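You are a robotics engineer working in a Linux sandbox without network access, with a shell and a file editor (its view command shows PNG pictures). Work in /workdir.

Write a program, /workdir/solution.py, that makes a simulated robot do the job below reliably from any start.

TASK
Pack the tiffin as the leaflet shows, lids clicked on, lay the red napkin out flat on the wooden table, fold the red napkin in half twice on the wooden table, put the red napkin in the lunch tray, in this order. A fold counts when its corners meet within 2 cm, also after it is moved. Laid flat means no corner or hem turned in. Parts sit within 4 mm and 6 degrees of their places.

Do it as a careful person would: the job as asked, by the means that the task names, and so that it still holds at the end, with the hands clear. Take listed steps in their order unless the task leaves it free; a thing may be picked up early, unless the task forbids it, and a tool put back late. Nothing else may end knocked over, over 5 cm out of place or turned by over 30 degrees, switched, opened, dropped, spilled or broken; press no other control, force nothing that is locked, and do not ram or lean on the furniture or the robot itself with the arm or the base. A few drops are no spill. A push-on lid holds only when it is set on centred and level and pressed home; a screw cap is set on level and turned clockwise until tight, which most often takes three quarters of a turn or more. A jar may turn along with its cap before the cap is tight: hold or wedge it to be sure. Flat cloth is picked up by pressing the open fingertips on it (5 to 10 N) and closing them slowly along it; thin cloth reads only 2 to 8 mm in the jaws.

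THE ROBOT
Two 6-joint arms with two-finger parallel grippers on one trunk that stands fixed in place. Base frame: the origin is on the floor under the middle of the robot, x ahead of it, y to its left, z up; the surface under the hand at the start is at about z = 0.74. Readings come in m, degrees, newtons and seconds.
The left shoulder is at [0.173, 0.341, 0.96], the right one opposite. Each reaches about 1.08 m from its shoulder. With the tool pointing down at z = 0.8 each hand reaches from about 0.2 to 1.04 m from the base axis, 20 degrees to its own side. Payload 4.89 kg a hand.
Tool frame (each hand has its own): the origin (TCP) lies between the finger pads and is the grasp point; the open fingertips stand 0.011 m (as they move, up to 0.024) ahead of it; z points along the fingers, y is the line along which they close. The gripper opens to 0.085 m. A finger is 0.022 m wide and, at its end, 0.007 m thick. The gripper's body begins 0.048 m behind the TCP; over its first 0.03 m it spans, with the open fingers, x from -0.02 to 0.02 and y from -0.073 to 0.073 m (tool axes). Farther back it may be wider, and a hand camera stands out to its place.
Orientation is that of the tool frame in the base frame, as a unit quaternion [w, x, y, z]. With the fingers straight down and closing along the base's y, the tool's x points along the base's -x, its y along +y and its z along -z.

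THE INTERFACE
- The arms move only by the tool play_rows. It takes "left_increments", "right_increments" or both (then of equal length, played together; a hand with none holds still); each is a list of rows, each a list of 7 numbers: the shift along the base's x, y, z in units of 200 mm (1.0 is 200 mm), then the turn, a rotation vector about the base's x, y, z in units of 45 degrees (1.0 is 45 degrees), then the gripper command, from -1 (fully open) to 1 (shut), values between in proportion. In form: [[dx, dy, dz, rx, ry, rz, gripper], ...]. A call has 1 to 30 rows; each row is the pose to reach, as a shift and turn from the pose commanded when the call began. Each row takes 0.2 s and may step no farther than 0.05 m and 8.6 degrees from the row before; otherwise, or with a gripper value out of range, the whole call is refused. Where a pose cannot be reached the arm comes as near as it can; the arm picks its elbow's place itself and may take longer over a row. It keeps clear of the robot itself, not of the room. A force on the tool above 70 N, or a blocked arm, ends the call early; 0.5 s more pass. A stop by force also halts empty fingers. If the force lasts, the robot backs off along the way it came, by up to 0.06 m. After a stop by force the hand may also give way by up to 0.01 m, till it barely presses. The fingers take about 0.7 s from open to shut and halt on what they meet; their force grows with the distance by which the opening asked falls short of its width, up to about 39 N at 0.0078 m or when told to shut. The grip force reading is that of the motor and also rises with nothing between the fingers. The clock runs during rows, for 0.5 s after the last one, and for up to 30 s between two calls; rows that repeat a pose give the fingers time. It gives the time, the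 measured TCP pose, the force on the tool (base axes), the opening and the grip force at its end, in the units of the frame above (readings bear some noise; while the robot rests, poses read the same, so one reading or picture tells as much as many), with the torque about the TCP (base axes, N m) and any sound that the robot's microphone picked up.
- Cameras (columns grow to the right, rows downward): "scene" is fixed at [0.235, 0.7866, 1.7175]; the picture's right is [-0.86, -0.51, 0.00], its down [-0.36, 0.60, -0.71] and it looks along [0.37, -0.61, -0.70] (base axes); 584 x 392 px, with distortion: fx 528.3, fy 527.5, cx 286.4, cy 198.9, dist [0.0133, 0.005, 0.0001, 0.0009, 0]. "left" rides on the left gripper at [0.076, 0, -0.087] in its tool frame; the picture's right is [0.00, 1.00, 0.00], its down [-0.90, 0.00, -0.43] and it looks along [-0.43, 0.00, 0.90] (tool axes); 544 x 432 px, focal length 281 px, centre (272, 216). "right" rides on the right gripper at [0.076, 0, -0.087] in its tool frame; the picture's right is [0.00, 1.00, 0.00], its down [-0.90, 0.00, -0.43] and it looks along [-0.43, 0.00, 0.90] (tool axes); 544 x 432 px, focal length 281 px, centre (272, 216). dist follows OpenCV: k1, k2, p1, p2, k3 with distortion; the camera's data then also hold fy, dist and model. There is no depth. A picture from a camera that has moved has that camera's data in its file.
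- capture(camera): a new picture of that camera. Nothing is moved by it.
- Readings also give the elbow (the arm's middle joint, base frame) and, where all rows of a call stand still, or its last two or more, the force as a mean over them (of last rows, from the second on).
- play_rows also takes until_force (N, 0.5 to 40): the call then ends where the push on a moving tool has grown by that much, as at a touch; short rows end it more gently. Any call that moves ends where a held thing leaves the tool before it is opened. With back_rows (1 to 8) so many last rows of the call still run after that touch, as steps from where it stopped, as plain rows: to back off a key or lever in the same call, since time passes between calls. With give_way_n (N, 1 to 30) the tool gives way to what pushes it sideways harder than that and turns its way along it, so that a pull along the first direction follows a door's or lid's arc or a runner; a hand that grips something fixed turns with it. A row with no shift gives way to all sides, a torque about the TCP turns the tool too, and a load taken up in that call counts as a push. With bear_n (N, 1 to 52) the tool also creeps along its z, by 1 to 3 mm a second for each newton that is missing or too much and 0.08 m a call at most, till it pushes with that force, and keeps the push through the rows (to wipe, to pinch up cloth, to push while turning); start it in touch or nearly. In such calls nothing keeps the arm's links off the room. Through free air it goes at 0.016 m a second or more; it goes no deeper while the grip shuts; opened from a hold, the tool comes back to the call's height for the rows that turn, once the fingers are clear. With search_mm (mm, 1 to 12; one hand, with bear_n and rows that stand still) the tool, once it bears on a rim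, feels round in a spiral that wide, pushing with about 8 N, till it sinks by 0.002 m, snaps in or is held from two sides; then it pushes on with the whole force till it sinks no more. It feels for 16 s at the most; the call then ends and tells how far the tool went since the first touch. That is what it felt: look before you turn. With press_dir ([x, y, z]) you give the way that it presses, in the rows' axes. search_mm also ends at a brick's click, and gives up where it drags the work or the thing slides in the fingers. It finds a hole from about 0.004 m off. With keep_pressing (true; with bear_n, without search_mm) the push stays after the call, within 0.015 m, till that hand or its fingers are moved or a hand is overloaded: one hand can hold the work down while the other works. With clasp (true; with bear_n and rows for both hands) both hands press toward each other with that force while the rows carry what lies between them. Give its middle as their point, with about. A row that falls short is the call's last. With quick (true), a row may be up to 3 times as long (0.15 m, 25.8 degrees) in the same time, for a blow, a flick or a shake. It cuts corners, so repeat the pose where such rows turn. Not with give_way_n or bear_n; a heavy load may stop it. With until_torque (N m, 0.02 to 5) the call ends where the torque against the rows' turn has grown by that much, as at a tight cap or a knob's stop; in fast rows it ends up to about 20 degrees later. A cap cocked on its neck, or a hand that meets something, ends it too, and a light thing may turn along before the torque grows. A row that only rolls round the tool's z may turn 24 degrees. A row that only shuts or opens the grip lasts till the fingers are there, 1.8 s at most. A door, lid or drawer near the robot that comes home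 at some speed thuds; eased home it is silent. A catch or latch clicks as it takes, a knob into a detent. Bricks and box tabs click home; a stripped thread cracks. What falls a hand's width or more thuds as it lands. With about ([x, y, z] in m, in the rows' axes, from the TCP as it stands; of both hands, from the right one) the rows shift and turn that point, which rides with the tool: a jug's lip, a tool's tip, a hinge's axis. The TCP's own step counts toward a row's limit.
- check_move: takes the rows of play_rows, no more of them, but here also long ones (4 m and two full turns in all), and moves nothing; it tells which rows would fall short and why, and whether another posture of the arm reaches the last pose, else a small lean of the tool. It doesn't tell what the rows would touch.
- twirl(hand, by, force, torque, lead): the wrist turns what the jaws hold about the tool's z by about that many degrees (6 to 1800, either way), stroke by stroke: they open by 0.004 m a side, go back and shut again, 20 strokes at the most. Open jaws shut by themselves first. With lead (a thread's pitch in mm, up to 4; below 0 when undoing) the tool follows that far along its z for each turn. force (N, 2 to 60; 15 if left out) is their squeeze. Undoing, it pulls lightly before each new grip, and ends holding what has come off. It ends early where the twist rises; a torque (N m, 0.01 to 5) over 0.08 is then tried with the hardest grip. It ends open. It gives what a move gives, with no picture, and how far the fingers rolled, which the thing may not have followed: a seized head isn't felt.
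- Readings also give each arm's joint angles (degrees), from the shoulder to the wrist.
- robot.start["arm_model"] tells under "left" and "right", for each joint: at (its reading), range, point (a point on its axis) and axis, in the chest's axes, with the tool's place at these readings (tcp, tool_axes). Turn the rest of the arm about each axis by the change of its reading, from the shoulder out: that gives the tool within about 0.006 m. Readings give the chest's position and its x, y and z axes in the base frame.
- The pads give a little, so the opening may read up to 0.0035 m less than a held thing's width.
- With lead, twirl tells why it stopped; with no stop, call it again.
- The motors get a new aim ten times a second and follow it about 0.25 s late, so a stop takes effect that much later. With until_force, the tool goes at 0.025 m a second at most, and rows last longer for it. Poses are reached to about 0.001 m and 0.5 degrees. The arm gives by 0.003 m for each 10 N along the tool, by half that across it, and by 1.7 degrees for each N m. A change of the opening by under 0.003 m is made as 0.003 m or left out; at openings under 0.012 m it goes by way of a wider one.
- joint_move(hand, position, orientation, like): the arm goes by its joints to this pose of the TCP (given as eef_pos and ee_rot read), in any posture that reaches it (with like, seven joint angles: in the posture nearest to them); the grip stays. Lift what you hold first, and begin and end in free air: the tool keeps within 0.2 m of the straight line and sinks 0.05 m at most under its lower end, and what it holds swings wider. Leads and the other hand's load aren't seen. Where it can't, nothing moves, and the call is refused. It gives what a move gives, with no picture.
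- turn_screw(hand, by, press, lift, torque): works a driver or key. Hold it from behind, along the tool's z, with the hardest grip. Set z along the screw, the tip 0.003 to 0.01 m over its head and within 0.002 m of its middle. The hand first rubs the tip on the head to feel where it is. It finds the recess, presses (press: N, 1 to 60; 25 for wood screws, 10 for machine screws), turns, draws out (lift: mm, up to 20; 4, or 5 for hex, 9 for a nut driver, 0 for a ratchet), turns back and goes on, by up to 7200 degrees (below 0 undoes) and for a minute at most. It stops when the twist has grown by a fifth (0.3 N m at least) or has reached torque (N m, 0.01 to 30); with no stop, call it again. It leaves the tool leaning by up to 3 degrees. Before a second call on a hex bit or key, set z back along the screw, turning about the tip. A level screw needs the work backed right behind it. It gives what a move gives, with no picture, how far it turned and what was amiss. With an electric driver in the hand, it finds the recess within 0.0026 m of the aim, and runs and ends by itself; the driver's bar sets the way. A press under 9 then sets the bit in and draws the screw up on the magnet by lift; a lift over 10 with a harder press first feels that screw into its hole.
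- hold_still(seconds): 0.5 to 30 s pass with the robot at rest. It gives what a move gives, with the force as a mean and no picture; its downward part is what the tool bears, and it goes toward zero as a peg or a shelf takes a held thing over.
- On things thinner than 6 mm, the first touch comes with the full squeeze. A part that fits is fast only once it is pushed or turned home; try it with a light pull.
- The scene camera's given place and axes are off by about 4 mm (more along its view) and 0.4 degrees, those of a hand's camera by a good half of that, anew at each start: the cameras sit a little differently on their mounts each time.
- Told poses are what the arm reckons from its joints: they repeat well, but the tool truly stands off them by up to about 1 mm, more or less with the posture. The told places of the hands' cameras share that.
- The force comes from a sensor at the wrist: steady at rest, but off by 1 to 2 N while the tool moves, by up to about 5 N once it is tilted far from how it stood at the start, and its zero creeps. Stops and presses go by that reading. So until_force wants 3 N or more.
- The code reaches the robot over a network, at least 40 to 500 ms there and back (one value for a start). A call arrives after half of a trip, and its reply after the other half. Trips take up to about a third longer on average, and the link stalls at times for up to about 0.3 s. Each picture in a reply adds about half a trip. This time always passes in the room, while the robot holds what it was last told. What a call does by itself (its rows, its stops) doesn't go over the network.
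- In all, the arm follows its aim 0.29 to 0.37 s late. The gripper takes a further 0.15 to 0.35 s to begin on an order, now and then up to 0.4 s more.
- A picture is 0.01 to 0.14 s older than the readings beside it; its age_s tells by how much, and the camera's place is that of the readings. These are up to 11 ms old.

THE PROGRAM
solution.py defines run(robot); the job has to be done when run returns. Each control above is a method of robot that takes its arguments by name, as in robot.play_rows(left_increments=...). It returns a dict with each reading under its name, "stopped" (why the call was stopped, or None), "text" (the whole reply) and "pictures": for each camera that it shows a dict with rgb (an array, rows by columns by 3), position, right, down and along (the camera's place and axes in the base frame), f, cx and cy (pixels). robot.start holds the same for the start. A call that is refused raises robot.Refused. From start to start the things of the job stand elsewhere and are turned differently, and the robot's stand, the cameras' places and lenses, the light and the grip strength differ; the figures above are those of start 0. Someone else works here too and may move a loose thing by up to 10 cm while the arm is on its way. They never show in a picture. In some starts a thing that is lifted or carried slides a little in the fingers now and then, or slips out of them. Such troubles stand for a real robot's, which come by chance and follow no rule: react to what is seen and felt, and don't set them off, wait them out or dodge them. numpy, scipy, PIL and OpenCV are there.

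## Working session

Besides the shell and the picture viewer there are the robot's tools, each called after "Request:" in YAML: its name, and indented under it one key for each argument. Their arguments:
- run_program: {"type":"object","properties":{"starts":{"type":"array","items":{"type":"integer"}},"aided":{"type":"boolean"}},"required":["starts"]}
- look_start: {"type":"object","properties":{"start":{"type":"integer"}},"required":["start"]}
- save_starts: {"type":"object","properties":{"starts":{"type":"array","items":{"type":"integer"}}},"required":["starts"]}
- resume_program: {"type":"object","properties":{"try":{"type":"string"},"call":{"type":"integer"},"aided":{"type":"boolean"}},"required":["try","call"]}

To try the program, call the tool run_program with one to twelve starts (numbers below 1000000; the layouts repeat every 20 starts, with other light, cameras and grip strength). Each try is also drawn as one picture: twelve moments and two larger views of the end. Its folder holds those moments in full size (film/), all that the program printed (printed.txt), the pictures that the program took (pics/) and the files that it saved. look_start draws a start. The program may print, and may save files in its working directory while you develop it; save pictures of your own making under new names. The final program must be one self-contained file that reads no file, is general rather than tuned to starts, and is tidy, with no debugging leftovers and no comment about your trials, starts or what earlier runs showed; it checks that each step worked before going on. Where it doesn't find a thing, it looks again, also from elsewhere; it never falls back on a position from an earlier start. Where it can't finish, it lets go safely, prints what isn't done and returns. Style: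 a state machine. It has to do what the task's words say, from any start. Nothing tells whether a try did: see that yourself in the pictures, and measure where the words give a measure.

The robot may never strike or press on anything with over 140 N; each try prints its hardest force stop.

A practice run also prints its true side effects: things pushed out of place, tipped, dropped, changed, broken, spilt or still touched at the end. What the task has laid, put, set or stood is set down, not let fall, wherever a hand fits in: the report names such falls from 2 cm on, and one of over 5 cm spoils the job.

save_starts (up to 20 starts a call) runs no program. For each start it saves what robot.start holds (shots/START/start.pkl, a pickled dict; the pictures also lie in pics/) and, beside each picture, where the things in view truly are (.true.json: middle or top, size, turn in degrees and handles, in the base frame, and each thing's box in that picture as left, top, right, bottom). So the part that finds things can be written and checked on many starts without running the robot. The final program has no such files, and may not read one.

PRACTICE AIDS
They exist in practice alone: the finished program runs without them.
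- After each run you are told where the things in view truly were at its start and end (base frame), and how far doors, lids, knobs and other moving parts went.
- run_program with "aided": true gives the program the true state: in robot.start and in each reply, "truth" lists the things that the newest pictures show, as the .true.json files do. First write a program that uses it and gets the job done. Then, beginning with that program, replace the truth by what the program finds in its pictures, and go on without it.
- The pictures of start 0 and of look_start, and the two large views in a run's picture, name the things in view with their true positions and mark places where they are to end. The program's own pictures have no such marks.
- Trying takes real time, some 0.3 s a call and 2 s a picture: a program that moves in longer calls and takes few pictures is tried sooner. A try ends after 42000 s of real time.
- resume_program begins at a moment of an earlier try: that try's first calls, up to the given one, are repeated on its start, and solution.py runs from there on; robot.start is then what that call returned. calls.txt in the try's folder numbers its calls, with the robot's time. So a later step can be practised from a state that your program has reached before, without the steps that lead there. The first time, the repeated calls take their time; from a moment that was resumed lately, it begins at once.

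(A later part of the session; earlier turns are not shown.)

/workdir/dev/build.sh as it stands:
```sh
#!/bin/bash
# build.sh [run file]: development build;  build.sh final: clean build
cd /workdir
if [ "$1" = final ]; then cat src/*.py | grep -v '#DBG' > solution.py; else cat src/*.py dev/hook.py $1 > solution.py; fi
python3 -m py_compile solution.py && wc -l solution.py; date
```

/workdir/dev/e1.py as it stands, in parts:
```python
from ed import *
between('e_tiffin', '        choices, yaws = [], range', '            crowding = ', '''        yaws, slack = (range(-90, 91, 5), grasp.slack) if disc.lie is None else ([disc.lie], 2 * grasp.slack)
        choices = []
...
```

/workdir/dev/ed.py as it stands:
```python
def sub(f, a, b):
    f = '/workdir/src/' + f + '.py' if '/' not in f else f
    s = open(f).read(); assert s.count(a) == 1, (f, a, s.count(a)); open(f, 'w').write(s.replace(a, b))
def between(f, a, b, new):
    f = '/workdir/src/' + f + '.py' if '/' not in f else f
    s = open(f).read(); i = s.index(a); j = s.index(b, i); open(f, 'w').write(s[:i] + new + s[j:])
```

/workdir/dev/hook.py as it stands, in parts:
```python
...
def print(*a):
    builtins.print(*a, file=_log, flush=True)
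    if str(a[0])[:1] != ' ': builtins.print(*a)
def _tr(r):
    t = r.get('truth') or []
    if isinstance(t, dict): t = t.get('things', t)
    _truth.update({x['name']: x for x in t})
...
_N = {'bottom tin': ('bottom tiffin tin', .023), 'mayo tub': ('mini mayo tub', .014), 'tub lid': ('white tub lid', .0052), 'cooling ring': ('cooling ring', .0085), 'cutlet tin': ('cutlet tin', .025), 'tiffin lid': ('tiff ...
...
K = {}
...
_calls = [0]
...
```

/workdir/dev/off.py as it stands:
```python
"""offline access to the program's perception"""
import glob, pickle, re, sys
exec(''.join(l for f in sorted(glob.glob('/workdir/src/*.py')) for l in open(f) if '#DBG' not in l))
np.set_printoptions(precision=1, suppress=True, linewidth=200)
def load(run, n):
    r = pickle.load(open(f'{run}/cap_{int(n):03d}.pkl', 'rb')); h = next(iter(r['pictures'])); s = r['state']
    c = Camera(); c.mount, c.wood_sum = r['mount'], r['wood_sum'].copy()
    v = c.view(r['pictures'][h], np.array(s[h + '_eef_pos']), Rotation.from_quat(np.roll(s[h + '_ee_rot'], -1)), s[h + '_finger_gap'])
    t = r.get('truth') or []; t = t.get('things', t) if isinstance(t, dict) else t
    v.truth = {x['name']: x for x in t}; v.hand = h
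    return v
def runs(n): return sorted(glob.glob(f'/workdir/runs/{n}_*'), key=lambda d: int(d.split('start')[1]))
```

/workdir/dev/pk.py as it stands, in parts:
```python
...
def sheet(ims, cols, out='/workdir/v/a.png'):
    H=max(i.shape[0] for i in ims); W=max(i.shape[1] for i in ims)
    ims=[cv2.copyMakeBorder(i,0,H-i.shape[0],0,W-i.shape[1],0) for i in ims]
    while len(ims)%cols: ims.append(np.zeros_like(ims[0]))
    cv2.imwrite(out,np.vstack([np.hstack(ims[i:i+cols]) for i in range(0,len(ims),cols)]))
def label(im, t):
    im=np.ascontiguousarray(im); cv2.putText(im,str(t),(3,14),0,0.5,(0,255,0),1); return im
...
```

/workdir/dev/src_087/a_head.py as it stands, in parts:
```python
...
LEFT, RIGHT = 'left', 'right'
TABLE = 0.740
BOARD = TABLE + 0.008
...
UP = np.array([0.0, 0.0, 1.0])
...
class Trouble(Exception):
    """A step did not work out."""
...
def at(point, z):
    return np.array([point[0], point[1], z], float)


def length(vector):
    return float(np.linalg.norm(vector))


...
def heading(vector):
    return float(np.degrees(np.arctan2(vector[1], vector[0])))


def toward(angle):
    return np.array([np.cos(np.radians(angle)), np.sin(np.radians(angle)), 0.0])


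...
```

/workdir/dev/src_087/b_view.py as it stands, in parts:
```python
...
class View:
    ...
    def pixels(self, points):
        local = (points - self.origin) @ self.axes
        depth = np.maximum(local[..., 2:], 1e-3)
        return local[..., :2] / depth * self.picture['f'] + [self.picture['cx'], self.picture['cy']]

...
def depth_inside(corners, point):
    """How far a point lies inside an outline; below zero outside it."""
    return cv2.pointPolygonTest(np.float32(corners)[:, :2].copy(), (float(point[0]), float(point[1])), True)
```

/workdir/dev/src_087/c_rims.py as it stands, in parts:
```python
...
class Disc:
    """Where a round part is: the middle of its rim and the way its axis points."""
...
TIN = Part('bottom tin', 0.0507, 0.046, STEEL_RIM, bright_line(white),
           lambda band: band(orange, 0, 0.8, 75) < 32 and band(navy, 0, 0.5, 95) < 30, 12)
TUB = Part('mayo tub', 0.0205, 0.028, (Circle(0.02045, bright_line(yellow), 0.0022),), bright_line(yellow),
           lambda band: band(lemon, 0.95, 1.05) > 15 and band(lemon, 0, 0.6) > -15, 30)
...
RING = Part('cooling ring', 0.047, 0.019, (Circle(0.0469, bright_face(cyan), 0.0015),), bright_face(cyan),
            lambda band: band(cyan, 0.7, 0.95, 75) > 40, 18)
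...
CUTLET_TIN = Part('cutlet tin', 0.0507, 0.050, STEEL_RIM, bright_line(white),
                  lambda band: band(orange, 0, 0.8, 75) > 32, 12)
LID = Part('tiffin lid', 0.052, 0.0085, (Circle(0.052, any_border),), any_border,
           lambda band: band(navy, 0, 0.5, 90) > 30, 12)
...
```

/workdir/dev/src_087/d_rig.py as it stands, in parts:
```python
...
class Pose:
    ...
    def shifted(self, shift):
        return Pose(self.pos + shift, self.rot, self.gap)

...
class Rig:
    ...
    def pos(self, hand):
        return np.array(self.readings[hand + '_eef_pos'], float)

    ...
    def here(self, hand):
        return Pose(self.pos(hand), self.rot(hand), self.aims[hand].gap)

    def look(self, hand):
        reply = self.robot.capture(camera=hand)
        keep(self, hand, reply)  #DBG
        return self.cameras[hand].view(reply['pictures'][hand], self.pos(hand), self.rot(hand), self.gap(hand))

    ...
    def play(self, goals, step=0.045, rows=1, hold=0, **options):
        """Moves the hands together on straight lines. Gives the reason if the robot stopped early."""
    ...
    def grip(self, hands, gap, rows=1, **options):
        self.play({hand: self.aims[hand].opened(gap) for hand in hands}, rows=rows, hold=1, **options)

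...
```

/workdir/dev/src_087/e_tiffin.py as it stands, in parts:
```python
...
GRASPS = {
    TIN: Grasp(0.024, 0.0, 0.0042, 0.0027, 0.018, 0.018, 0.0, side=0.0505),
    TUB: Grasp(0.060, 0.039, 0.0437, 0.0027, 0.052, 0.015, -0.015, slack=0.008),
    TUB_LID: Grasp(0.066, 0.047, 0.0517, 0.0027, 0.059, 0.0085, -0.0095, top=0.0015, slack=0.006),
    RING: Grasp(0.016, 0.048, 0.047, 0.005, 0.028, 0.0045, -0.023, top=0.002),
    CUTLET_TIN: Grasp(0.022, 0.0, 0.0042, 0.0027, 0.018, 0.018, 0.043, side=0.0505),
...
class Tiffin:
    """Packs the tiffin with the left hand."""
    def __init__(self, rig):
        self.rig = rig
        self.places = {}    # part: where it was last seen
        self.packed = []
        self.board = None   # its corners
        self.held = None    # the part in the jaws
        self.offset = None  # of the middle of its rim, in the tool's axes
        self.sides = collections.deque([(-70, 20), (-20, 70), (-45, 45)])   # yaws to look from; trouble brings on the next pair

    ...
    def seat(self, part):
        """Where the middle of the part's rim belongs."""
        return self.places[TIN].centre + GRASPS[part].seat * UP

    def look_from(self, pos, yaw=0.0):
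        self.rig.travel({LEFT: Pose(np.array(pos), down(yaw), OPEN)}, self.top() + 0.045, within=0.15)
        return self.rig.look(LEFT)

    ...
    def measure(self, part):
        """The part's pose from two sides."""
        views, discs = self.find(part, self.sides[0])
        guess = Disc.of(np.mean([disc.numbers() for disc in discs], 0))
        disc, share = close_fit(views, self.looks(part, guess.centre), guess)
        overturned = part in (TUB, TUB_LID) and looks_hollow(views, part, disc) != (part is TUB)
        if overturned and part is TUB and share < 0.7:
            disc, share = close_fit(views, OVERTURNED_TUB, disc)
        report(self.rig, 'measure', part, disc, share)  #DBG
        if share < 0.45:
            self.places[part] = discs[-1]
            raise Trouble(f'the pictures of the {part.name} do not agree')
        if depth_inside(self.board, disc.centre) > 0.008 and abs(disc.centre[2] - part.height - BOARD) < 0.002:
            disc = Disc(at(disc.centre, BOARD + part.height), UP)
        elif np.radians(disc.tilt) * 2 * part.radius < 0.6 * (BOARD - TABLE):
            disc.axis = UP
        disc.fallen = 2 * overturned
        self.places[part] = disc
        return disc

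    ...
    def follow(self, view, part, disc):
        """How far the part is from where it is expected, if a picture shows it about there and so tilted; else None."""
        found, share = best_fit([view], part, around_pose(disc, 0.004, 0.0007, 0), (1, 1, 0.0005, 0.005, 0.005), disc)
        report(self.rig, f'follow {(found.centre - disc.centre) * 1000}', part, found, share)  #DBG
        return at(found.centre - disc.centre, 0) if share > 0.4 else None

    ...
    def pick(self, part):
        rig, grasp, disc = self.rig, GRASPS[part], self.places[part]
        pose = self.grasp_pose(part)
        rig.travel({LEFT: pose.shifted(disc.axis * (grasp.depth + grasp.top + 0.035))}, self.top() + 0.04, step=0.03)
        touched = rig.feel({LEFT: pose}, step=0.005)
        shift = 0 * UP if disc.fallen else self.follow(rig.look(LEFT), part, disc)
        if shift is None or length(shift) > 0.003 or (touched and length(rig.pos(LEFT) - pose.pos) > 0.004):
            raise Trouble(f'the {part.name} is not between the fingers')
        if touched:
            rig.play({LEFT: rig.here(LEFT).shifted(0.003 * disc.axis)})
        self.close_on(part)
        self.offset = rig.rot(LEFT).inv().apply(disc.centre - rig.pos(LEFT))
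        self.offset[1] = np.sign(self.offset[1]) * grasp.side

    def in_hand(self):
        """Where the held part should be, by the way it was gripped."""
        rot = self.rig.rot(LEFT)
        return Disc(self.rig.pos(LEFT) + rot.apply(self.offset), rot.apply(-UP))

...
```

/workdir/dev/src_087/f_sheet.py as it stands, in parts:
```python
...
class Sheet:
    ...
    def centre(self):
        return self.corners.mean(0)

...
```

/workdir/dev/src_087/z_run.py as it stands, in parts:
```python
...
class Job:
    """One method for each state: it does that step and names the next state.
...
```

```bash
cd /workdir/dev && python3 - <<'E'
from ed import *
between('e_tiffin', "        if depth_inside(self.board, disc.centre) > 0.008 and abs", "        disc.fallen = 2", '''        level = np.radians(disc.tilt) * 2 * part.radius < 0.6 * (BOARD - TABLE)
        on_board = depth_inside(self.board, disc.centre) > 0.008 + (0 if level else part.radius)
        if on_board and abs(disc.centre[2] - part.height - BOARD) < 0.002:
            disc = Disc(at(disc.centre, BOARD + part.height), UP)
        elif level:
            disc.axis = UP
''')
between('e_tiffin', "        shift = 0 * UP if disc.fallen else", "        if touched:\n", '''        confirmed = self.doubted is not None and length(disc.centre - self.doubted) < 0.002
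        shift = 0 * UP if disc.fallen or confirmed else self.follow(rig.look(LEFT), part, disc)
        self.doubted = None
        if shift is None or length(shift) > 0.003 or (touched and length(rig.pos(LEFT) - pose.pos) > 0.004):
            self.doubted = disc.centre
            raise Trouble(f'the {part.name} is not between the fingers')
''')
sub('e_tiffin', "        self.sides = collections", "        self.doubted = None     # where a part lay when it last seemed not to be between the fingers\n        self.sides = collections")
E
cat > fall.py <<'E'

import random
RND = random.SystemRandom()
_drops = collections.Counter()
_carry = Tiffin.carry
class Halt(Exception): pass
def true_now(self, part):
    _truth.pop(_N[part.name][0], None); self.rig.look(LEFT); _tr(self.rig.robot.capture(camera='scene')); return _truth.get(_N[part.name][0])
def carry(self, point, rot=None):
    part, rig = self.held, self.rig
    if rot is None and _drops[part] < K['drops'].get(part.name, 0) and length((point - self.seat(TIN))[:2]) < 0.004:
        _drops[part] += 1
        way = toward(heading(self.in_hand().centre - point) + RND.uniform(-50, 50))
        d = RND.uniform(0.04, 0.05 + 0.9 * part.radius)
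        _carry(self, point + d * way)
        rig.grip([LEFT], GRASPS[part].entry, rows=2); rig.grip([LEFT], GRASPS[part].entry, rows=3)
        rig.play({LEFT: rig.here(LEFT).shifted(0.06 * UP)}, step=0.015)
        t = true_now(self, part)
        print(' DROP', part.name, f'd={d*1000:.0f}', t and ((np.array(t['centre']) - at(self.seat(TIN), BOARD)) * 1000).round(), t and t['tilt'], 'call', _calls[0])
        if K.get('corpus') and t and t['tilt'] > 15:
            self.held = None
            for yaw in (-150, -90, -30, 30, 90, 150):
                self.look_from(at(point - 0.12 * toward(yaw), 0.99), yaw)
            print(' CORPUS', part.name, _n[0] - 5)
            raise Halt
        if t and t['tilt'] > 15: _drops[part] = 99
        self.held = None
        raise Trouble(f'the {part.name} slipped out of the fingers')
    _carry(self, point, rot)
Tiffin.carry = carry
_run = run
def run(robot):
    try: _run(robot)
    except Halt: pass
def setup(i):
    name = RND.choice(['cutlet tin', 'cutlet tin', 'tiffin lid', 'tiffin lid', 'cooling ring'])
    Job.PACKING_ORDER = (TUB, RING) if name == 'cooling ring' else (CUTLET_TIN, LID)
    K.update(corpus=1, limit=dict(FIND_TRAY=0, TURN_UPRIGHT=7, STAND_TIN=9), until=1 + (name != 'cutlet tin'), drops={name: 4})
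E
cd .. && dev/build.sh dev/fall.py
```

```text
1940 solution.py
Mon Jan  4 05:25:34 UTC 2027
```

Request:
run_program:
  starts: [0,1,2,3,4,5,6,7,8,9,12,13]
  aided: true

```text
start 0: the program ran to its end; ended at 171 s after 91 calls; force stops 0; side effects: none; picture: runs/089_start0/film.png
truly, at the start (base frame, m): bottom tiffin tin middle [0.676, 0.269, 0.771], turned -90.0 degrees; mini mayo tub middle [0.575, 0.343, 0.762], turned 104.0 degrees; cooling ring middle [0.681, 0.401, 0.758], turned -90.0 degrees; cutlet tin middle [0.814, 0.269, 0.773], turned -90.0 degrees; white tub lid middle [0.556, 0.26, 0.755], turned -48.0 degrees; tiffin lid middle [0.814, 0.399, 0.765], turned -90.0 degrees; red napkin middle [0.734, 0.007, 0.754], its own corners [[0.901, 0.091, 0.741], [0.894, -0.089, 0.744], [0.569, -0.078, 0.741], [0.573, 0.087, 0.742]], 40% lying open; wooden table top [0.892, 0.005, 0.74], turned -90.0 degrees; lunch tray top [0.665, -0.324, 0.744], turned -89.0 degrees; lunch tray middle [0.665, -0.324, 0.749], turned -89.0 degrees
truly, at the end (base frame, m): bottom tiffin tin middle [0.676, 0.269, 0.771], turned -90.0 degrees; mini mayo tub middle [0.575, 0.343, 0.762], turned 104.0 degrees; cooling ring middle [0.681, 0.401, 0.758], turned -90.0 degrees; cutlet tin middle [0.644, 0.343, 0.809], turned -76.0 degrees; white tub lid middle [0.556, 0.26, 0.755], turned -48.0 degrees; tiffin lid middle [0.814, 0.399, 0.765], turned -90.0 degrees; red napkin middle [0.734, 0.007, 0.754], its own corners [[0.901, 0.091, 0.741], [0.894, -0.089, 0.744], [0.569, -0.078, 0.741], [0.573, 0.087, 0.742]], 40% lying open; wooden table top [0.892, 0.005, 0.74], turned -90.0 degrees; lunch tray top [0.665, -0.324, 0.744], turned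 -89.0 degrees; tiffin board middle [0.706, 0.333, 0.744], turned -90.0 degrees; tiffin leaflet middle [1.081, 0.125, 0.873], turned -90.0 degrees; lunch tray middle [0.665, -0.324, 0.749], turned -89.0 degrees
While putting a part in the tiffin: the cutlet tin slipped out of the fingers

start 1: the program ran to its end; ended at 87 s after 44 calls; force stops 0; side effects: none; picture: runs/089_start1/film.png
truly, at the start (base frame, m): bottom tiffin tin middle [0.576, 0.119, 0.771], turned -90.0 degrees; mini mayo tub middle [0.446, 0.218, 0.762], turned -34.0 degrees; cooling ring middle [0.581, 0.251, 0.758], turned -90.0 degrees; cutlet tin middle [0.714, 0.119, 0.773], turned -90.0 degrees; white tub lid middle [0.471, 0.113, 0.755], turned 20.0 degrees; tiffin lid middle [0.714, 0.249, 0.765], turned -90.0 degrees; red napkin middle [0.634, -0.143, 0.754], its own corners [[0.801, -0.059, 0.741], [0.794, -0.238, 0.744], [0.469, -0.228, 0.741], [0.473, -0.063, 0.742]], 40% lying open; wooden table top [0.793, -0.145, 0.74], turned -90.0 degrees; lunch tray top [0.591, -0.473, 0.744], turned -90.0 degrees; tiffin board middle [0.606, 0.183, 0.744], turned -90.0 degrees; lunch tray middle [0.591, -0.473, 0.749], turned -90.0 degrees; tiffin leaflet middle [0.981, -0.025, 0.873], turned -90.0 degrees
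truly, at the end (base frame, m): bottom tiffin tin middle [0.576, 0.119, 0.771], turned -90.0 degrees; mini mayo tub middle [0.446, 0.218, 0.762], turned -34.0 degrees; cooling ring middle [0.581, 0.251, 0.758], turned -90.0 degrees; cutlet tin middle [0.654, 0.156, 0.797], turned -126.0 degrees; white tub lid middle [0.471, 0.113, 0.755], turned 20.0 degrees; tiffin lid middle [0.714, 0.249, 0.765], turned -90.0 degrees; red napkin middle [0.634, -0.143, 0.754], its own corners [[0.801, -0.059, 0.741], [0.794, -0.238, 0.744], [0.469, -0.228, 0.741], [0.473, -0.063, 0.742]], 40% lying open; wooden table top [0.793, -0.145, 0.74], turned -90.0 degrees; lunch tray top [0.591, -0.473, 0.744], turned -90.0 degrees; tiffin board middle [0.606, 0.183, 0.744], turned -90.0 degrees; lunch tray middle [0.591, -0.473, 0.749], turned -90.0 degrees; tiffin leaflet middle [0.981, -0.025, 0.873], turned -90.0 degrees

start 2: the program ran to its end; ended at 173 s after 106 calls; force stops 0; side effects: tiffin pot on the floor; picture: runs/089_start2/film.png
truly, at the start (base frame, m): bottom tiffin tin middle [0.626, 0.169, 0.771], turned -90.0 degrees; mini mayo tub middle [0.539, 0.349, 0.762], turned -172.0 degrees; cooling ring middle [0.631, 0.301, 0.758], turned -90.0 degrees; cutlet tin middle [0.764, 0.169, 0.773], turned -90.0 degrees; white tub lid middle [0.492, 0.264, 0.755], turned -20.0 degrees; tiffin lid middle [0.764, 0.299, 0.765], turned -90.0 degrees; red napkin middle [0.684, -0.093, 0.754], its own corners [[0.851, -0.009, 0.741], [0.844, -0.188, 0.744], [0.519, -0.178, 0.741], [0.523, -0.013, 0.742]], 40% lying open; lunch tray top [0.641, -0.423, 0.744], turned -90.0 degrees; tiffin board middle [0.656, 0.233, 0.744], turned -90.0 degrees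; lunch tray middle [0.641, -0.423, 0.749], turned -90.0 degrees
truly, at the end (base frame, m): bottom tiffin tin middle [0.626, 0.169, 0.771], turned -90.0 degrees; mini mayo tub middle [0.535, 1.202, 0.014], turned -179.0 degrees; cooling ring middle [0.631, 0.301, 0.758], turned -90.0 degrees; cutlet tin middle [0.626, 0.168, 0.812], turned -90.0 degrees; white tub lid middle [0.489, 0.264, 0.754], turned -21.0 degrees; tiffin lid middle [0.563, 0.284, 0.765], turned 167.0 degrees; red napkin middle [0.684, -0.093, 0.754], its own corners [[0.851, -0.009, 0.741], [0.844, -0.188, 0.744], [0.519, -0.178, 0.741], [0.523, -0.013, 0.742]], 40% lying open; lunch tray top [0.641, -0.423, 0.744], turned -90.0 degrees; tiffin board middle [0.656, 0.233, 0.744], turned -90.0 degrees; lunch tray middle [0.641, -0.423, 0.749], turned -90.0 degrees; tiffin leaflet middle [1.031, 0.025, 0.873], turned -90.0 degrees
While putting a part in the tiffin: the tiffin lid slipped out of the fingers

start 3: the program ran to its end; ended at 129 s after 83 calls; force stops 0; side effects: none; picture: runs/089_start3/film.png
truly, at the start (base frame, m): bottom tiffin tin middle [0.576, 0.169, 0.771], turned -90.0 degrees; mini mayo tub middle [0.46, 0.103, 0.76], turned 32.0 degrees; cooling ring middle [0.581, 0.301, 0.758], turned -90.0 degrees; cutlet tin middle [0.714, 0.169, 0.773], turned -90.0 degrees; white tub lid middle [0.443, 0.223, 0.755], turned 40.0 degrees; tiffin lid middle [0.714, 0.299, 0.765], turned -90.0 degrees; red napkin middle [0.634, -0.093, 0.754], its own corners [[0.801, -0.009, 0.741], [0.794, -0.189, 0.744], [0.469, -0.178, 0.741], [0.473, -0.013, 0.742]], 40% lying open; wooden table top [0.792, -0.095, 0.74], turned -90.0 degrees; lunch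 tray top [0.591, -0.423, 0.744], turned -90.0 degrees; tiffin board middle [0.606, 0.233, 0.744], turned -90.0 degrees; lunch tray middle [0.591, -0.423, 0.749], turned -90.0 degrees; tiffin leaflet middle [0.981, 0.025, 0.873], turned -90.0 degrees
truly, at the end (base frame, m): bottom tiffin tin middle [0.576, 0.169, 0.771], turned -90.0 degrees; mini mayo tub middle [0.576, 0.169, 0.766], turned 16.0 degrees; cooling ring middle [0.605, 0.254, 0.781], turned -88.0 degrees; cutlet tin middle [0.714, 0.169, 0.773], turned -90.0 degrees; white tub lid middle [0.443, 0.223, 0.755], turned 40.0 degrees; tiffin lid middle [0.714, 0.299, 0.765], turned -90.0 degrees; red napkin middle [0.634, -0.093, 0.754], its own corners [[0.801, -0.009, 0.741], [0.794, -0.189, 0.744], [0.469, -0.178, 0.741], [0.473, -0.013, 0.742]], 40% lying open; lunch tray top [0.591, -0.423, 0.744], turned -90.0 degrees; tiffin board middle [0.606, 0.233, 0.744], turned -90.0 degrees; lunch tray middle [0.591, -0.423, 0.749], turned -90.0 degrees; tiffin leaflet middle [0.981, 0.025, 0.873], turned -90.0 degrees
While putting a part in the tiffin: the mayo tub is not between the fingers

start 4: the program ran to its end; ended at 786 s after 296 calls; force stops 0; side effects: tiffin cover on the floor; picture: runs/089_start4/film.png
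truly, at the start (base frame, m): bottom tiffin tin middle [0.724, 0.168, 0.771], turned -91.0 degrees; mini mayo tub middle [0.609, 0.326, 0.762], turned 130.0 degrees; cooling ring middle [0.732, 0.3, 0.758], turned -91.0 degrees; cutlet tin middle [0.862, 0.166, 0.773], turned -91.0 degrees; white tub lid middle [0.597, 0.097, 0.751], turned -172.0 degrees; tiffin lid middle [0.864, 0.296, 0.765], turned -91.0 degrees; red napkin middle [0.784, -0.093, 0.754], its own corners [[0.951, -0.009, 0.741], [0.944, -0.189, 0.744], [0.619, -0.178, 0.741], [0.623, -0.013, 0.742]], 40% lying open; wooden table top [0.942, -0.095, 0.74], turned -90.0 degrees; lunch tray top [0.741, -0.423, 0.744], turned -90.0 degrees; tiffin board middle [0.755, 0.232, 0.744], turned -91.0 degrees
truly, at the end (base frame, m): bottom tiffin tin middle [0.724, 0.168, 0.771], turned -91.0 degrees; mini mayo tub middle [0.609, 0.326, 0.762], turned 130.0 degrees; cooling ring middle [0.732, 0.301, 0.758], turned -91.0 degrees; cutlet tin middle [0.724, 0.168, 0.812], turned -92.0 degrees; white tub lid middle [0.597, 0.097, 0.751], turned -172.0 degrees; tiffin lid middle [0.454, -0.036, 0.017], turned 72.0 degrees; red napkin middle [0.784, -0.093, 0.754], its own corners [[0.951, -0.009, 0.741], [0.944, -0.189, 0.744], [0.619, -0.178, 0.741], [0.623, -0.013, 0.742]], 40% lying open; wooden table top [0.942, -0.095, 0.74], turned -90.0 degrees; lunch tray top [0.741, -0.423, 0.744], turned -90.0 degrees; lunch tray middle [0.741, -0.423, 0.749], turned -90.0 degrees
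While putting a part in the tiffin: the tiffin lid slipped out of the fingers
While looking at a part: the tiffin lid is not to be seen
While looking at a part: the tiffin lid is not to be seen
While looking at a part: the tiffin lid is not to be seen
While looking at a part: the tiffin lid is not to be seen
While looking at a part: the tiffin lid is not to be seen
While looking at a part: the tiffin lid is not to be seen
While looking at a part: the tiffin lid is not to be seen
While looking at a part: the tiffin lid is not to be seen
While looking at a part: the tiffin lid is not to be seen
STOPPED STAND_TIN

start 5: the program ran to its end; ended at 141 s after 80 calls; force stops 0; side effects: none; picture: runs/089_start5/film.png
truly, at the start (base frame, m): bottom tiffin tin middle [0.726, 0.277, 0.771], turned -90.0 degrees; mini mayo tub middle [0.581, 0.424, 0.759], turned 161.0 degrees; cooling ring middle [0.731, 0.409, 0.758], turned -90.0 degrees; cutlet tin middle [0.864, 0.277, 0.773], turned -90.0 degrees; white tub lid middle [0.592, 0.307, 0.755], turned -14.0 degrees; tiffin lid middle [0.864, 0.407, 0.765], turned -90.0 degrees; red napkin middle [0.784, 0.007, 0.754], its own corners [[0.951, 0.091, 0.741], [0.944, -0.089, 0.744], [0.619, -0.078, 0.741], [0.623, 0.087, 0.742]], 40% lying open; wooden table top [0.942, 0.005, 0.74], turned -90.0 degrees; lunch tray top [0.741, -0.323, 0.744], turned -90.0 degrees; lunch tray middle [0.741, -0.323, 0.749], turned -90.0 degrees; tiffin board middle [0.756, 0.341, 0.744], turned -90.0 degrees
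truly, at the end (base frame, m): bottom tiffin tin middle [0.726, 0.277, 0.771], turned -90.0 degrees; mini mayo tub middle [0.726, 0.277, 0.766], turned 162.0 degrees; cooling ring middle [0.708, 0.333, 0.789], turned -97.0 degrees; cutlet tin middle [0.864, 0.277, 0.773], turned -90.0 degrees; white tub lid middle [0.592, 0.307, 0.755], turned -14.0 degrees; tiffin lid middle [0.864, 0.407, 0.765], turned -90.0 degrees; red napkin middle [0.784, 0.007, 0.754], its own corners [[0.951, 0.091, 0.741], [0.944, -0.089, 0.744], [0.619, -0.078, 0.741], [0.623, 0.087, 0.742]], 40% lying open; wooden table top [0.942, 0.005, 0.74], turned -90.0 degrees; lunch tray top [0.741, -0.323, 0.744], turned -90.0 degrees; tiffin board middle [0.756, 0.341, 0.744], turned -90.0 degrees; tiffin leaflet middle [1.131, 0.125, 0.873], turned -90.0 degrees; lunch tray middle [0.741, -0.323, 0.749], turned -90.0 degrees

start 6: the program ran to its end; ended at 68 s after 44 calls; force stops 0; side effects: none; picture: runs/089_start6/film.png
truly, at the start (base frame, m): bottom tiffin tin middle [0.626, 0.219, 0.771], turned -90.0 degrees; mini mayo tub middle [0.507, 0.302, 0.762], turned -4.0 degrees; cooling ring middle [0.631, 0.351, 0.758], turned -90.0 degrees; cutlet tin middle [0.764, 0.219, 0.773], turned -90.0 degrees; white tub lid middle [0.507, 0.149, 0.752], turned -59.0 degrees; tiffin lid middle [0.764, 0.349, 0.765], turned -90.0 degrees; red napkin middle [0.684, -0.043, 0.754], its own corners [[0.851, 0.041, 0.741], [0.844, -0.139, 0.744], [0.519, -0.128, 0.741], [0.523, 0.037, 0.742]], 40% lying open; wooden table top [0.842, -0.045, 0.74], turned -90.0 degrees; lunch tray top [0.641, -0.373, 0.744], turned -90.0 degrees; tiffin board middle [0.656,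 0.283, 0.744], turned -90.0 degrees; lunch tray middle [0.641, -0.373, 0.749], turned -90.0 degrees; tiffin leaflet middle [1.031, 0.075, 0.873], turned -90.0 degrees
truly, at the end (base frame, m): bottom tiffin tin middle [0.626, 0.219, 0.771], turned -90.0 degrees; mini mayo tub middle [0.475, 0.311, 0.758], turned 41.0 degrees; cooling ring middle [0.631, 0.351, 0.758], turned -90.0 degrees; cutlet tin middle [0.574, 0.281, 0.799], turned -92.0 degrees; white tub lid middle [0.507, 0.149, 0.752], turned -59.0 degrees; tiffin lid middle [0.764, 0.349, 0.765], turned -90.0 degrees; red napkin middle [0.684, -0.043, 0.754], its own corners [[0.851, 0.041, 0.741], [0.844, -0.139, 0.744], [0.519, -0.128, 0.741], [0.523, 0.037, 0.742]], 40% lying open; wooden table top [0.842, -0.045, 0.74], turned -90.0 degrees; lunch tray top [0.641, -0.373, 0.744], turned -90.0 degrees; tiffin board middle [0.656, 0.283, 0.744], turned -90.0 degrees; lunch tray middle [0.641, -0.373, 0.749], turned -90.0 degrees; tiffin leaflet middle [1.031, 0.075, 0.873], turned -90.0 degrees

start 7: the program ran to its end; ended at 78 s after 44 calls; force stops 0; side effects: none; picture: runs/089_start7/film.png
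truly, at the start (base frame, m): bottom tiffin tin middle [0.623, 0.177, 0.771], turned -90.0 degrees; mini mayo tub middle [0.519, 0.22, 0.762], turned -166.0 degrees; cooling ring middle [0.628, 0.309, 0.758], turned -90.0 degrees; cutlet tin middle [0.761, 0.177, 0.773], turned -90.0 degrees; white tub lid middle [0.524, 0.099, 0.751], turned 71.0 degrees; tiffin lid middle [0.761, 0.307, 0.765], turned -90.0 degrees; red napkin middle [0.684, -0.093, 0.754], its own corners [[0.851, -0.009, 0.741], [0.844, -0.188, 0.744], [0.519, -0.178, 0.741], [0.523, -0.013, 0.742]], 40% lying open; wooden table top [0.843, -0.095, 0.74], turned -90.0 degrees; lunch tray top [0.619, -0.427, 0.744], turned -92.0 degrees; tiffin board middle [0.653, 0.241, 0.744], turned -90.0 degrees; lunch tray middle [0.619, -0.427, 0.749], turned -92.0 degrees
truly, at the end (base frame, m): bottom tiffin tin middle [0.623, 0.177, 0.771], turned -90.0 degrees; mini mayo tub middle [0.519, 0.22, 0.762], turned -166.0 degrees; cooling ring middle [0.628, 0.309, 0.758], turned -90.0 degrees; cutlet tin middle [0.626, 0.271, 0.805], turned -90.0 degrees; white tub lid middle [0.524, 0.099, 0.751], turned 71.0 degrees; tiffin lid middle [0.761, 0.307, 0.765], turned -90.0 degrees; red napkin middle [0.684, -0.093, 0.754], its own corners [[0.851, -0.009, 0.741], [0.844, -0.188, 0.744], [0.519, -0.178, 0.741], [0.523, -0.013, 0.742]], 40% lying open; wooden table top [0.843, -0.095, 0.74], turned -90.0 degrees; lunch tray top [0.619, -0.427, 0.744], turned -92.0 degrees; tiffin board middle [0.653, 0.241, 0.744], turned -90.0 degrees; lunch tray middle [0.619, -0.427, 0.749], turned -92.0 degrees; tiffin leaflet middle [1.031, 0.025, 0.873], turned -90.0 degrees

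start 8: the program ran to its end; ended at 77 s after 44 calls; force stops 0; side effects: none; picture: runs/089_start8/film.png
truly, at the start (base frame, m): bottom tiffin tin middle [0.626, 0.169, 0.771], turned -90.0 degrees; mini mayo tub middle [0.48, 0.306, 0.759], turned 49.0 degrees; cooling ring middle [0.631, 0.301, 0.758], turned -90.0 degrees; cutlet tin middle [0.764, 0.169, 0.773], turned -90.0 degrees; white tub lid middle [0.511, 0.09, 0.751], turned 173.0 degrees; tiffin lid middle [0.764, 0.299, 0.765], turned -90.0 degrees; red napkin middle [0.684, -0.093, 0.754], its own corners [[0.851, -0.009, 0.741], [0.844, -0.188, 0.744], [0.519, -0.178, 0.741], [0.523, -0.013, 0.742]], 40% lying open; wooden table top [0.843, -0.095, 0.74], turned -90.0 degrees; lunch tray top [0.641, -0.423, 0.744], turned -90.0 degrees; lunch tray middle [0.641, -0.423, 0.749], turned -90.0 degrees; tiffin board middle [0.656, 0.233, 0.744], turned -90.0 degrees
truly, at the end (base frame, m): bottom tiffin tin middle [0.626, 0.169, 0.771], turned -90.0 degrees; mini mayo tub middle [0.48, 0.306, 0.759], turned 49.0 degrees; cooling ring middle [0.631, 0.301, 0.758], turned -90.0 degrees; cutlet tin middle [0.55, 0.203, 0.798], turned -65.0 degrees; white tub lid middle [0.511, 0.09, 0.751], turned 173.0 degrees; tiffin lid middle [0.764, 0.299, 0.765], turned -90.0 degrees; red napkin middle [0.684, -0.093, 0.754], its own corners [[0.851, -0.009, 0.741], [0.844, -0.188, 0.744], [0.519, -0.178, 0.741], [0.523, -0.013, 0.742]], 40% lying open; wooden table top [0.843, -0.095, 0.74], turned -90.0 degrees; lunch tray top [0.641, -0.423, 0.744], turned -90.0 degrees; tiffin board middle [0.656, 0.233, 0.744], turned -90.0 degrees; lunch tray middle [0.641, -0.423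, 0.749], turned -90.0 degrees; tiffin leaflet middle [1.031, 0.025, 0.873], turned -90.0 degrees

start 9: the program ran to its end; ended at 103 s after 64 calls; force stops 0; side effects: none; picture: runs/089_start9/film.png
truly, at the start (base frame, m): bottom tiffin tin middle [0.526, 0.319, 0.771], turned -90.0 degrees; mini mayo tub middle [0.425, 0.401, 0.762], turned -75.0 degrees; cooling ring middle [0.531, 0.451, 0.758], turned -90.0 degrees; cutlet tin middle [0.664, 0.319, 0.773], turned -90.0 degrees; white tub lid middle [0.389, 0.257, 0.751], turned -57.0 degrees; tiffin lid middle [0.664, 0.449, 0.765], turned -90.0 degrees; red napkin middle [0.584, 0.057, 0.754], its own corners [[0.751, 0.141, 0.741], [0.744, -0.039, 0.744], [0.419, -0.028, 0.741], [0.423, 0.137, 0.742]], 40% lying open; wooden table top [0.742, 0.055, 0.74], turned -90.0 degrees; lunch tray top [0.541, -0.273, 0.744], turned -90.0 degrees; tiffin board middle [0.556, 0.383, 0.744], turned -90.0 degrees; lunch tray middle [0.541, -0.273, 0.749], turned -90.0 degrees; tiffin leaflet middle [0.931, 0.175, 0.873], turned -90.0 degrees
truly, at the end (base frame, m): bottom tiffin tin middle [0.526, 0.319, 0.771], turned -90.0 degrees; mini mayo tub middle [0.425, 0.401, 0.762], turned -75.0 degrees; cooling ring middle [0.531, 0.451, 0.758], turned -90.0 degrees; cutlet tin middle [0.525, 0.318, 0.812], turned -90.0 degrees; white tub lid middle [0.389, 0.257, 0.751], turned -57.0 degrees; tiffin lid middle [0.503, 0.4, 0.816], turned -98.0 degrees; red napkin middle [0.584, 0.057, 0.754], its own corners [[0.751, 0.141, 0.741], [0.744, -0.039, 0.744], [0.419, -0.028, 0.741], [0.423, 0.137, 0.742]], 40% lying open; wooden table top [0.742, 0.055, 0.74], turned -90.0 degrees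; lunch tray top [0.541, -0.273, 0.744], turned -90.0 degrees; tiffin board middle [0.556, 0.383, 0.744], turned -90.0 degrees; lunch tray middle [0.541, -0.273, 0.749], turned -90.0 degrees; tiffin leaflet middle [0.931, 0.175, 0.873], turned -90.0 degrees

start 12: the program ran to its end; ended at 160 s after 82 calls; force stops 0; side effects: none; picture: runs/089_start12/film.png
truly, at the start (base frame, m): bottom tiffin tin middle [0.626, 0.319, 0.771], turned -90.0 degrees; mini mayo tub middle [0.482, 0.408, 0.76], turned -43.0 degrees; cooling ring middle [0.631, 0.451, 0.758], turned -90.0 degrees; cutlet tin middle [0.764, 0.319, 0.773], turned -90.0 degrees; white tub lid middle [0.526, 0.333, 0.755], turned -90.0 degrees; tiffin lid middle [0.764, 0.449, 0.765], turned -90.0 degrees; red napkin middle [0.684, 0.057, 0.754], its own corners [[0.851, 0.141, 0.741], [0.844, -0.039, 0.744], [0.519, -0.028, 0.741], [0.523, 0.137, 0.742]], 40% lying open; wooden table top [0.842, 0.055, 0.74], turned -90.0 degrees; lunch tray top [0.641, -0.273, 0.744], turned -90.0 degrees; lunch tray middle [0.641, -0.273, 0.749], turned -90.0 degrees; tiffin board middle [0.656, 0.383, 0.744], turned -90.0 degrees
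truly, at the end (base frame, m): bottom tiffin tin middle [0.626, 0.319, 0.771], turned -90.0 degrees; mini mayo tub middle [0.625, 0.319, 0.766], turned -41.0 degrees; cooling ring middle [0.614, 0.401, 0.783], turned -89.0 degrees; cutlet tin middle [0.764, 0.319, 0.773], turned -90.0 degrees; white tub lid middle [0.526, 0.333, 0.755], turned -90.0 degrees; tiffin lid middle [0.764, 0.449, 0.765], turned -90.0 degrees; red napkin middle [0.684, 0.057, 0.754], its own corners [[0.851, 0.141, 0.741], [0.844, -0.039, 0.744], [0.519, -0.028, 0.741], [0.523, 0.137, 0.742]], 40% lying open; wooden table top [0.842, 0.055, 0.74], turned -90.0 degrees; lunch tray top [0.641, -0.273, 0.744], turned -90.0 degrees; tiffin board middle [0.656, 0.383, 0.744], turned -90.0 degrees; lunch tray middle [0.641, -0.273, 0.749], turned -90.0 degrees; tiffin leaflet middle [1.031, 0.175, 0.873], turned -90.0 degrees

start 13: the program ran to its end; ended at 147 s after 80 calls; force stops 0; side effects: none; picture: runs/089_start13/film.png
truly, at the start (base frame, m): bottom tiffin tin middle [0.576, 0.219, 0.771], turned -90.0 degrees; mini mayo tub middle [0.432, 0.317, 0.76], turned -93.0 degrees; cooling ring middle [0.581, 0.351, 0.758], turned -90.0 degrees; cutlet tin middle [0.714, 0.219, 0.773], turned -90.0 degrees; white tub lid middle [0.464, 0.175, 0.755], turned -19.0 degrees; tiffin lid middle [0.714, 0.349, 0.765], turned -90.0 degrees; red napkin middle [0.634, -0.043, 0.754], its own corners [[0.801, 0.041, 0.741], [0.794, -0.138, 0.744], [0.469, -0.128, 0.741], [0.473, 0.037, 0.742]], 40% lying open; wooden table top [0.793, -0.045, 0.74], turned -90.0 degrees; lunch tray top [0.577, -0.373, 0.744], turned -90.0 degrees; lunch tray middle [0.577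, -0.373, 0.749], turned -90.0 degrees; tiffin board middle [0.606, 0.283, 0.744], turned -90.0 degrees; tiffin leaflet middle [0.981, 0.075, 0.873], turned -90.0 degrees
truly, at the end (base frame, m): bottom tiffin tin middle [0.576, 0.219, 0.771], turned -90.0 degrees; mini mayo tub middle [0.576, 0.219, 0.766], turned -98.0 degrees; cooling ring middle [0.539, 0.305, 0.78], turned -93.0 degrees; cutlet tin middle [0.714, 0.219, 0.773], turned -90.0 degrees; white tub lid middle [0.464, 0.175, 0.755], turned -19.0 degrees; tiffin lid middle [0.714, 0.349, 0.765], turned -90.0 degrees; red napkin middle [0.634, -0.043, 0.754], its own corners [[0.801, 0.041, 0.741], [0.794, -0.138, 0.744], [0.469, -0.128, 0.741], [0.473, 0.037, 0.742]], 40% lying open; wooden table top [0.793, -0.045, 0.74], turned -90.0 degrees; lunch tray top [0.577, -0.373, 0.744], turned -90.0 degrees; tiffin board middle [0.606, 0.283, 0.744], turned -90.0 degrees; lunch tray middle [0.577, -0.373, 0.749], turned -90.0 degrees; tiffin leaflet middle [0.981, 0.075, 0.873], turned -90.0 degrees
```

```bash
cd /workdir/dev && grep " DROP\| CORPUS" ../runs/089_*/log.txt | cut -c9-140; cat pk.py; cat > corp.py <<'E'
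from off import *
from pk import sheet, label
def corpus(*ns):
    for n in ns:
        for d in runs(n):
            m = re.search(r' CORPUS (.*) (\d+)', open(d + '/log.txt').read())
            if m: yield d, m[1], [load(d, int(m[2]) + i) for i in range(6)]
if __name__ == '__main__':
    ims = []
    for d, name, views in corpus(*sys.argv[1:]):
        c = np.array(next(v.truth[name]['centre'] for v in views if name in v.truth))
        for v in views:
            p = v.pixels(c).astype(int); im = cv2.getRectSubPix(np.uint8(v.picture['rgb'])[..., ::-1].copy(), (150, 130), (float(p[0]), float(p[1])))
            ims.append(label(im, d.split('start')[1]))
    sheet(ims, 12)
E
python3 corp.py 089
```

```text
089_start0/log.txt: DROP cutlet tin d=95 [-68.  62.  62.] 13 call 32
089_start0/log.txt: DROP cutlet tin d=55 [-32.  74.  61.] 23 call 79
089_start0/log.txt: CORPUS cutlet tin 29
089_start1/log.txt: DROP cutlet tin d=80 [78. 36. 49.] 40 call 32
089_start1/log.txt: CORPUS cutlet tin 13
089_start12/log.txt: DROP cooling ring d=77 [-12.  82.  35.] 39 call 70
089_start12/log.txt: CORPUS cooling ring 24
089_start13/log.txt: DROP cooling ring d=91 [-37.  85.  32.] 32 call 68
089_start13/log.txt: CORPUS cooling ring 23
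089_start2/log.txt: DROP tiffin lid d=87 [-16.  99.  33.] 15 call 52
089_start2/log.txt: DROP tiffin lid d=64 [-63. 116.  17.] 180 call 94
089_start2/log.txt: CORPUS tiffin lid 31
089_start3/log.txt: DROP cooling ring d=87 [29. 85. 33.] 34 call 71
089_start3/log.txt: CORPUS cooling ring 27
089_start4/log.txt: DROP tiffin lid d=50 [-271. -204. -731.] 0 call 52
089_start5/log.txt: DROP cooling ring d=45 [-17.  56.  41.] 55 call 68
089_start5/log.txt: CORPUS cooling ring 23
089_start6/log.txt: DROP cutlet tin d=53 [-52.  62.  51.] 48 call 32
089_start6/log.txt: CORPUS cutlet tin 13
089_start7/log.txt: DROP cutlet tin d=68 [ 3. 94. 57.] 20 call 32
089_start7/log.txt: CORPUS cutlet tin 13
089_start8/log.txt: DROP cutlet tin d=71 [-76.  34.  50.] 44 call 32
089_start8/log.txt: CORPUS cutlet tin 13
089_start9/log.txt: DROP tiffin lid d=75 [-22.  81.  68.] 53 call 52
089_start9/log.txt: CORPUS tiffin lid 19
"""montage of saved captures: pk.py out cols scale files..."""
import sys, pickle, cv2, numpy as np
def sheet(ims, cols, out='/workdir/v/a.png'):
    H=max(i.shape[0] for i in ims); W=max(i.shape[1] for i in ims)
    ims=[cv2.copyMakeBorder(i,0,H-i.shape[0],0,W-i.shape[1],0) for i in ims]
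    while len(ims)%cols: ims.append(np.zeros_like(ims[0]))
    cv2.imwrite(out,np.vstack([np.hstack(ims[i:i+cols]) for i in range(0,len(ims),cols)]))
def label(im, t):
    im=np.ascontiguousarray(im); cv2.putText(im,str(t),(3,14),0,0.5,(0,255,0),1); return im
if __name__=='__main__':
    ims=[]
    for f in sys.argv[3:]:
        p=next(iter(pickle.load(open(f,'rb'))['pictures'].values()))
        im=np.array(p['rgb'])[::-1,::-1,::-1].copy(); s=float(sys.argv[2])
        ims.append(label(cv2.resize(im,None,fx=s,fy=s,interpolation=cv2.INTER_AREA if s<1 else cv2.INTER_CUBIC),f.split('start')[1][:-4]))
    sheet(ims,int(sys.argv[1]))
```

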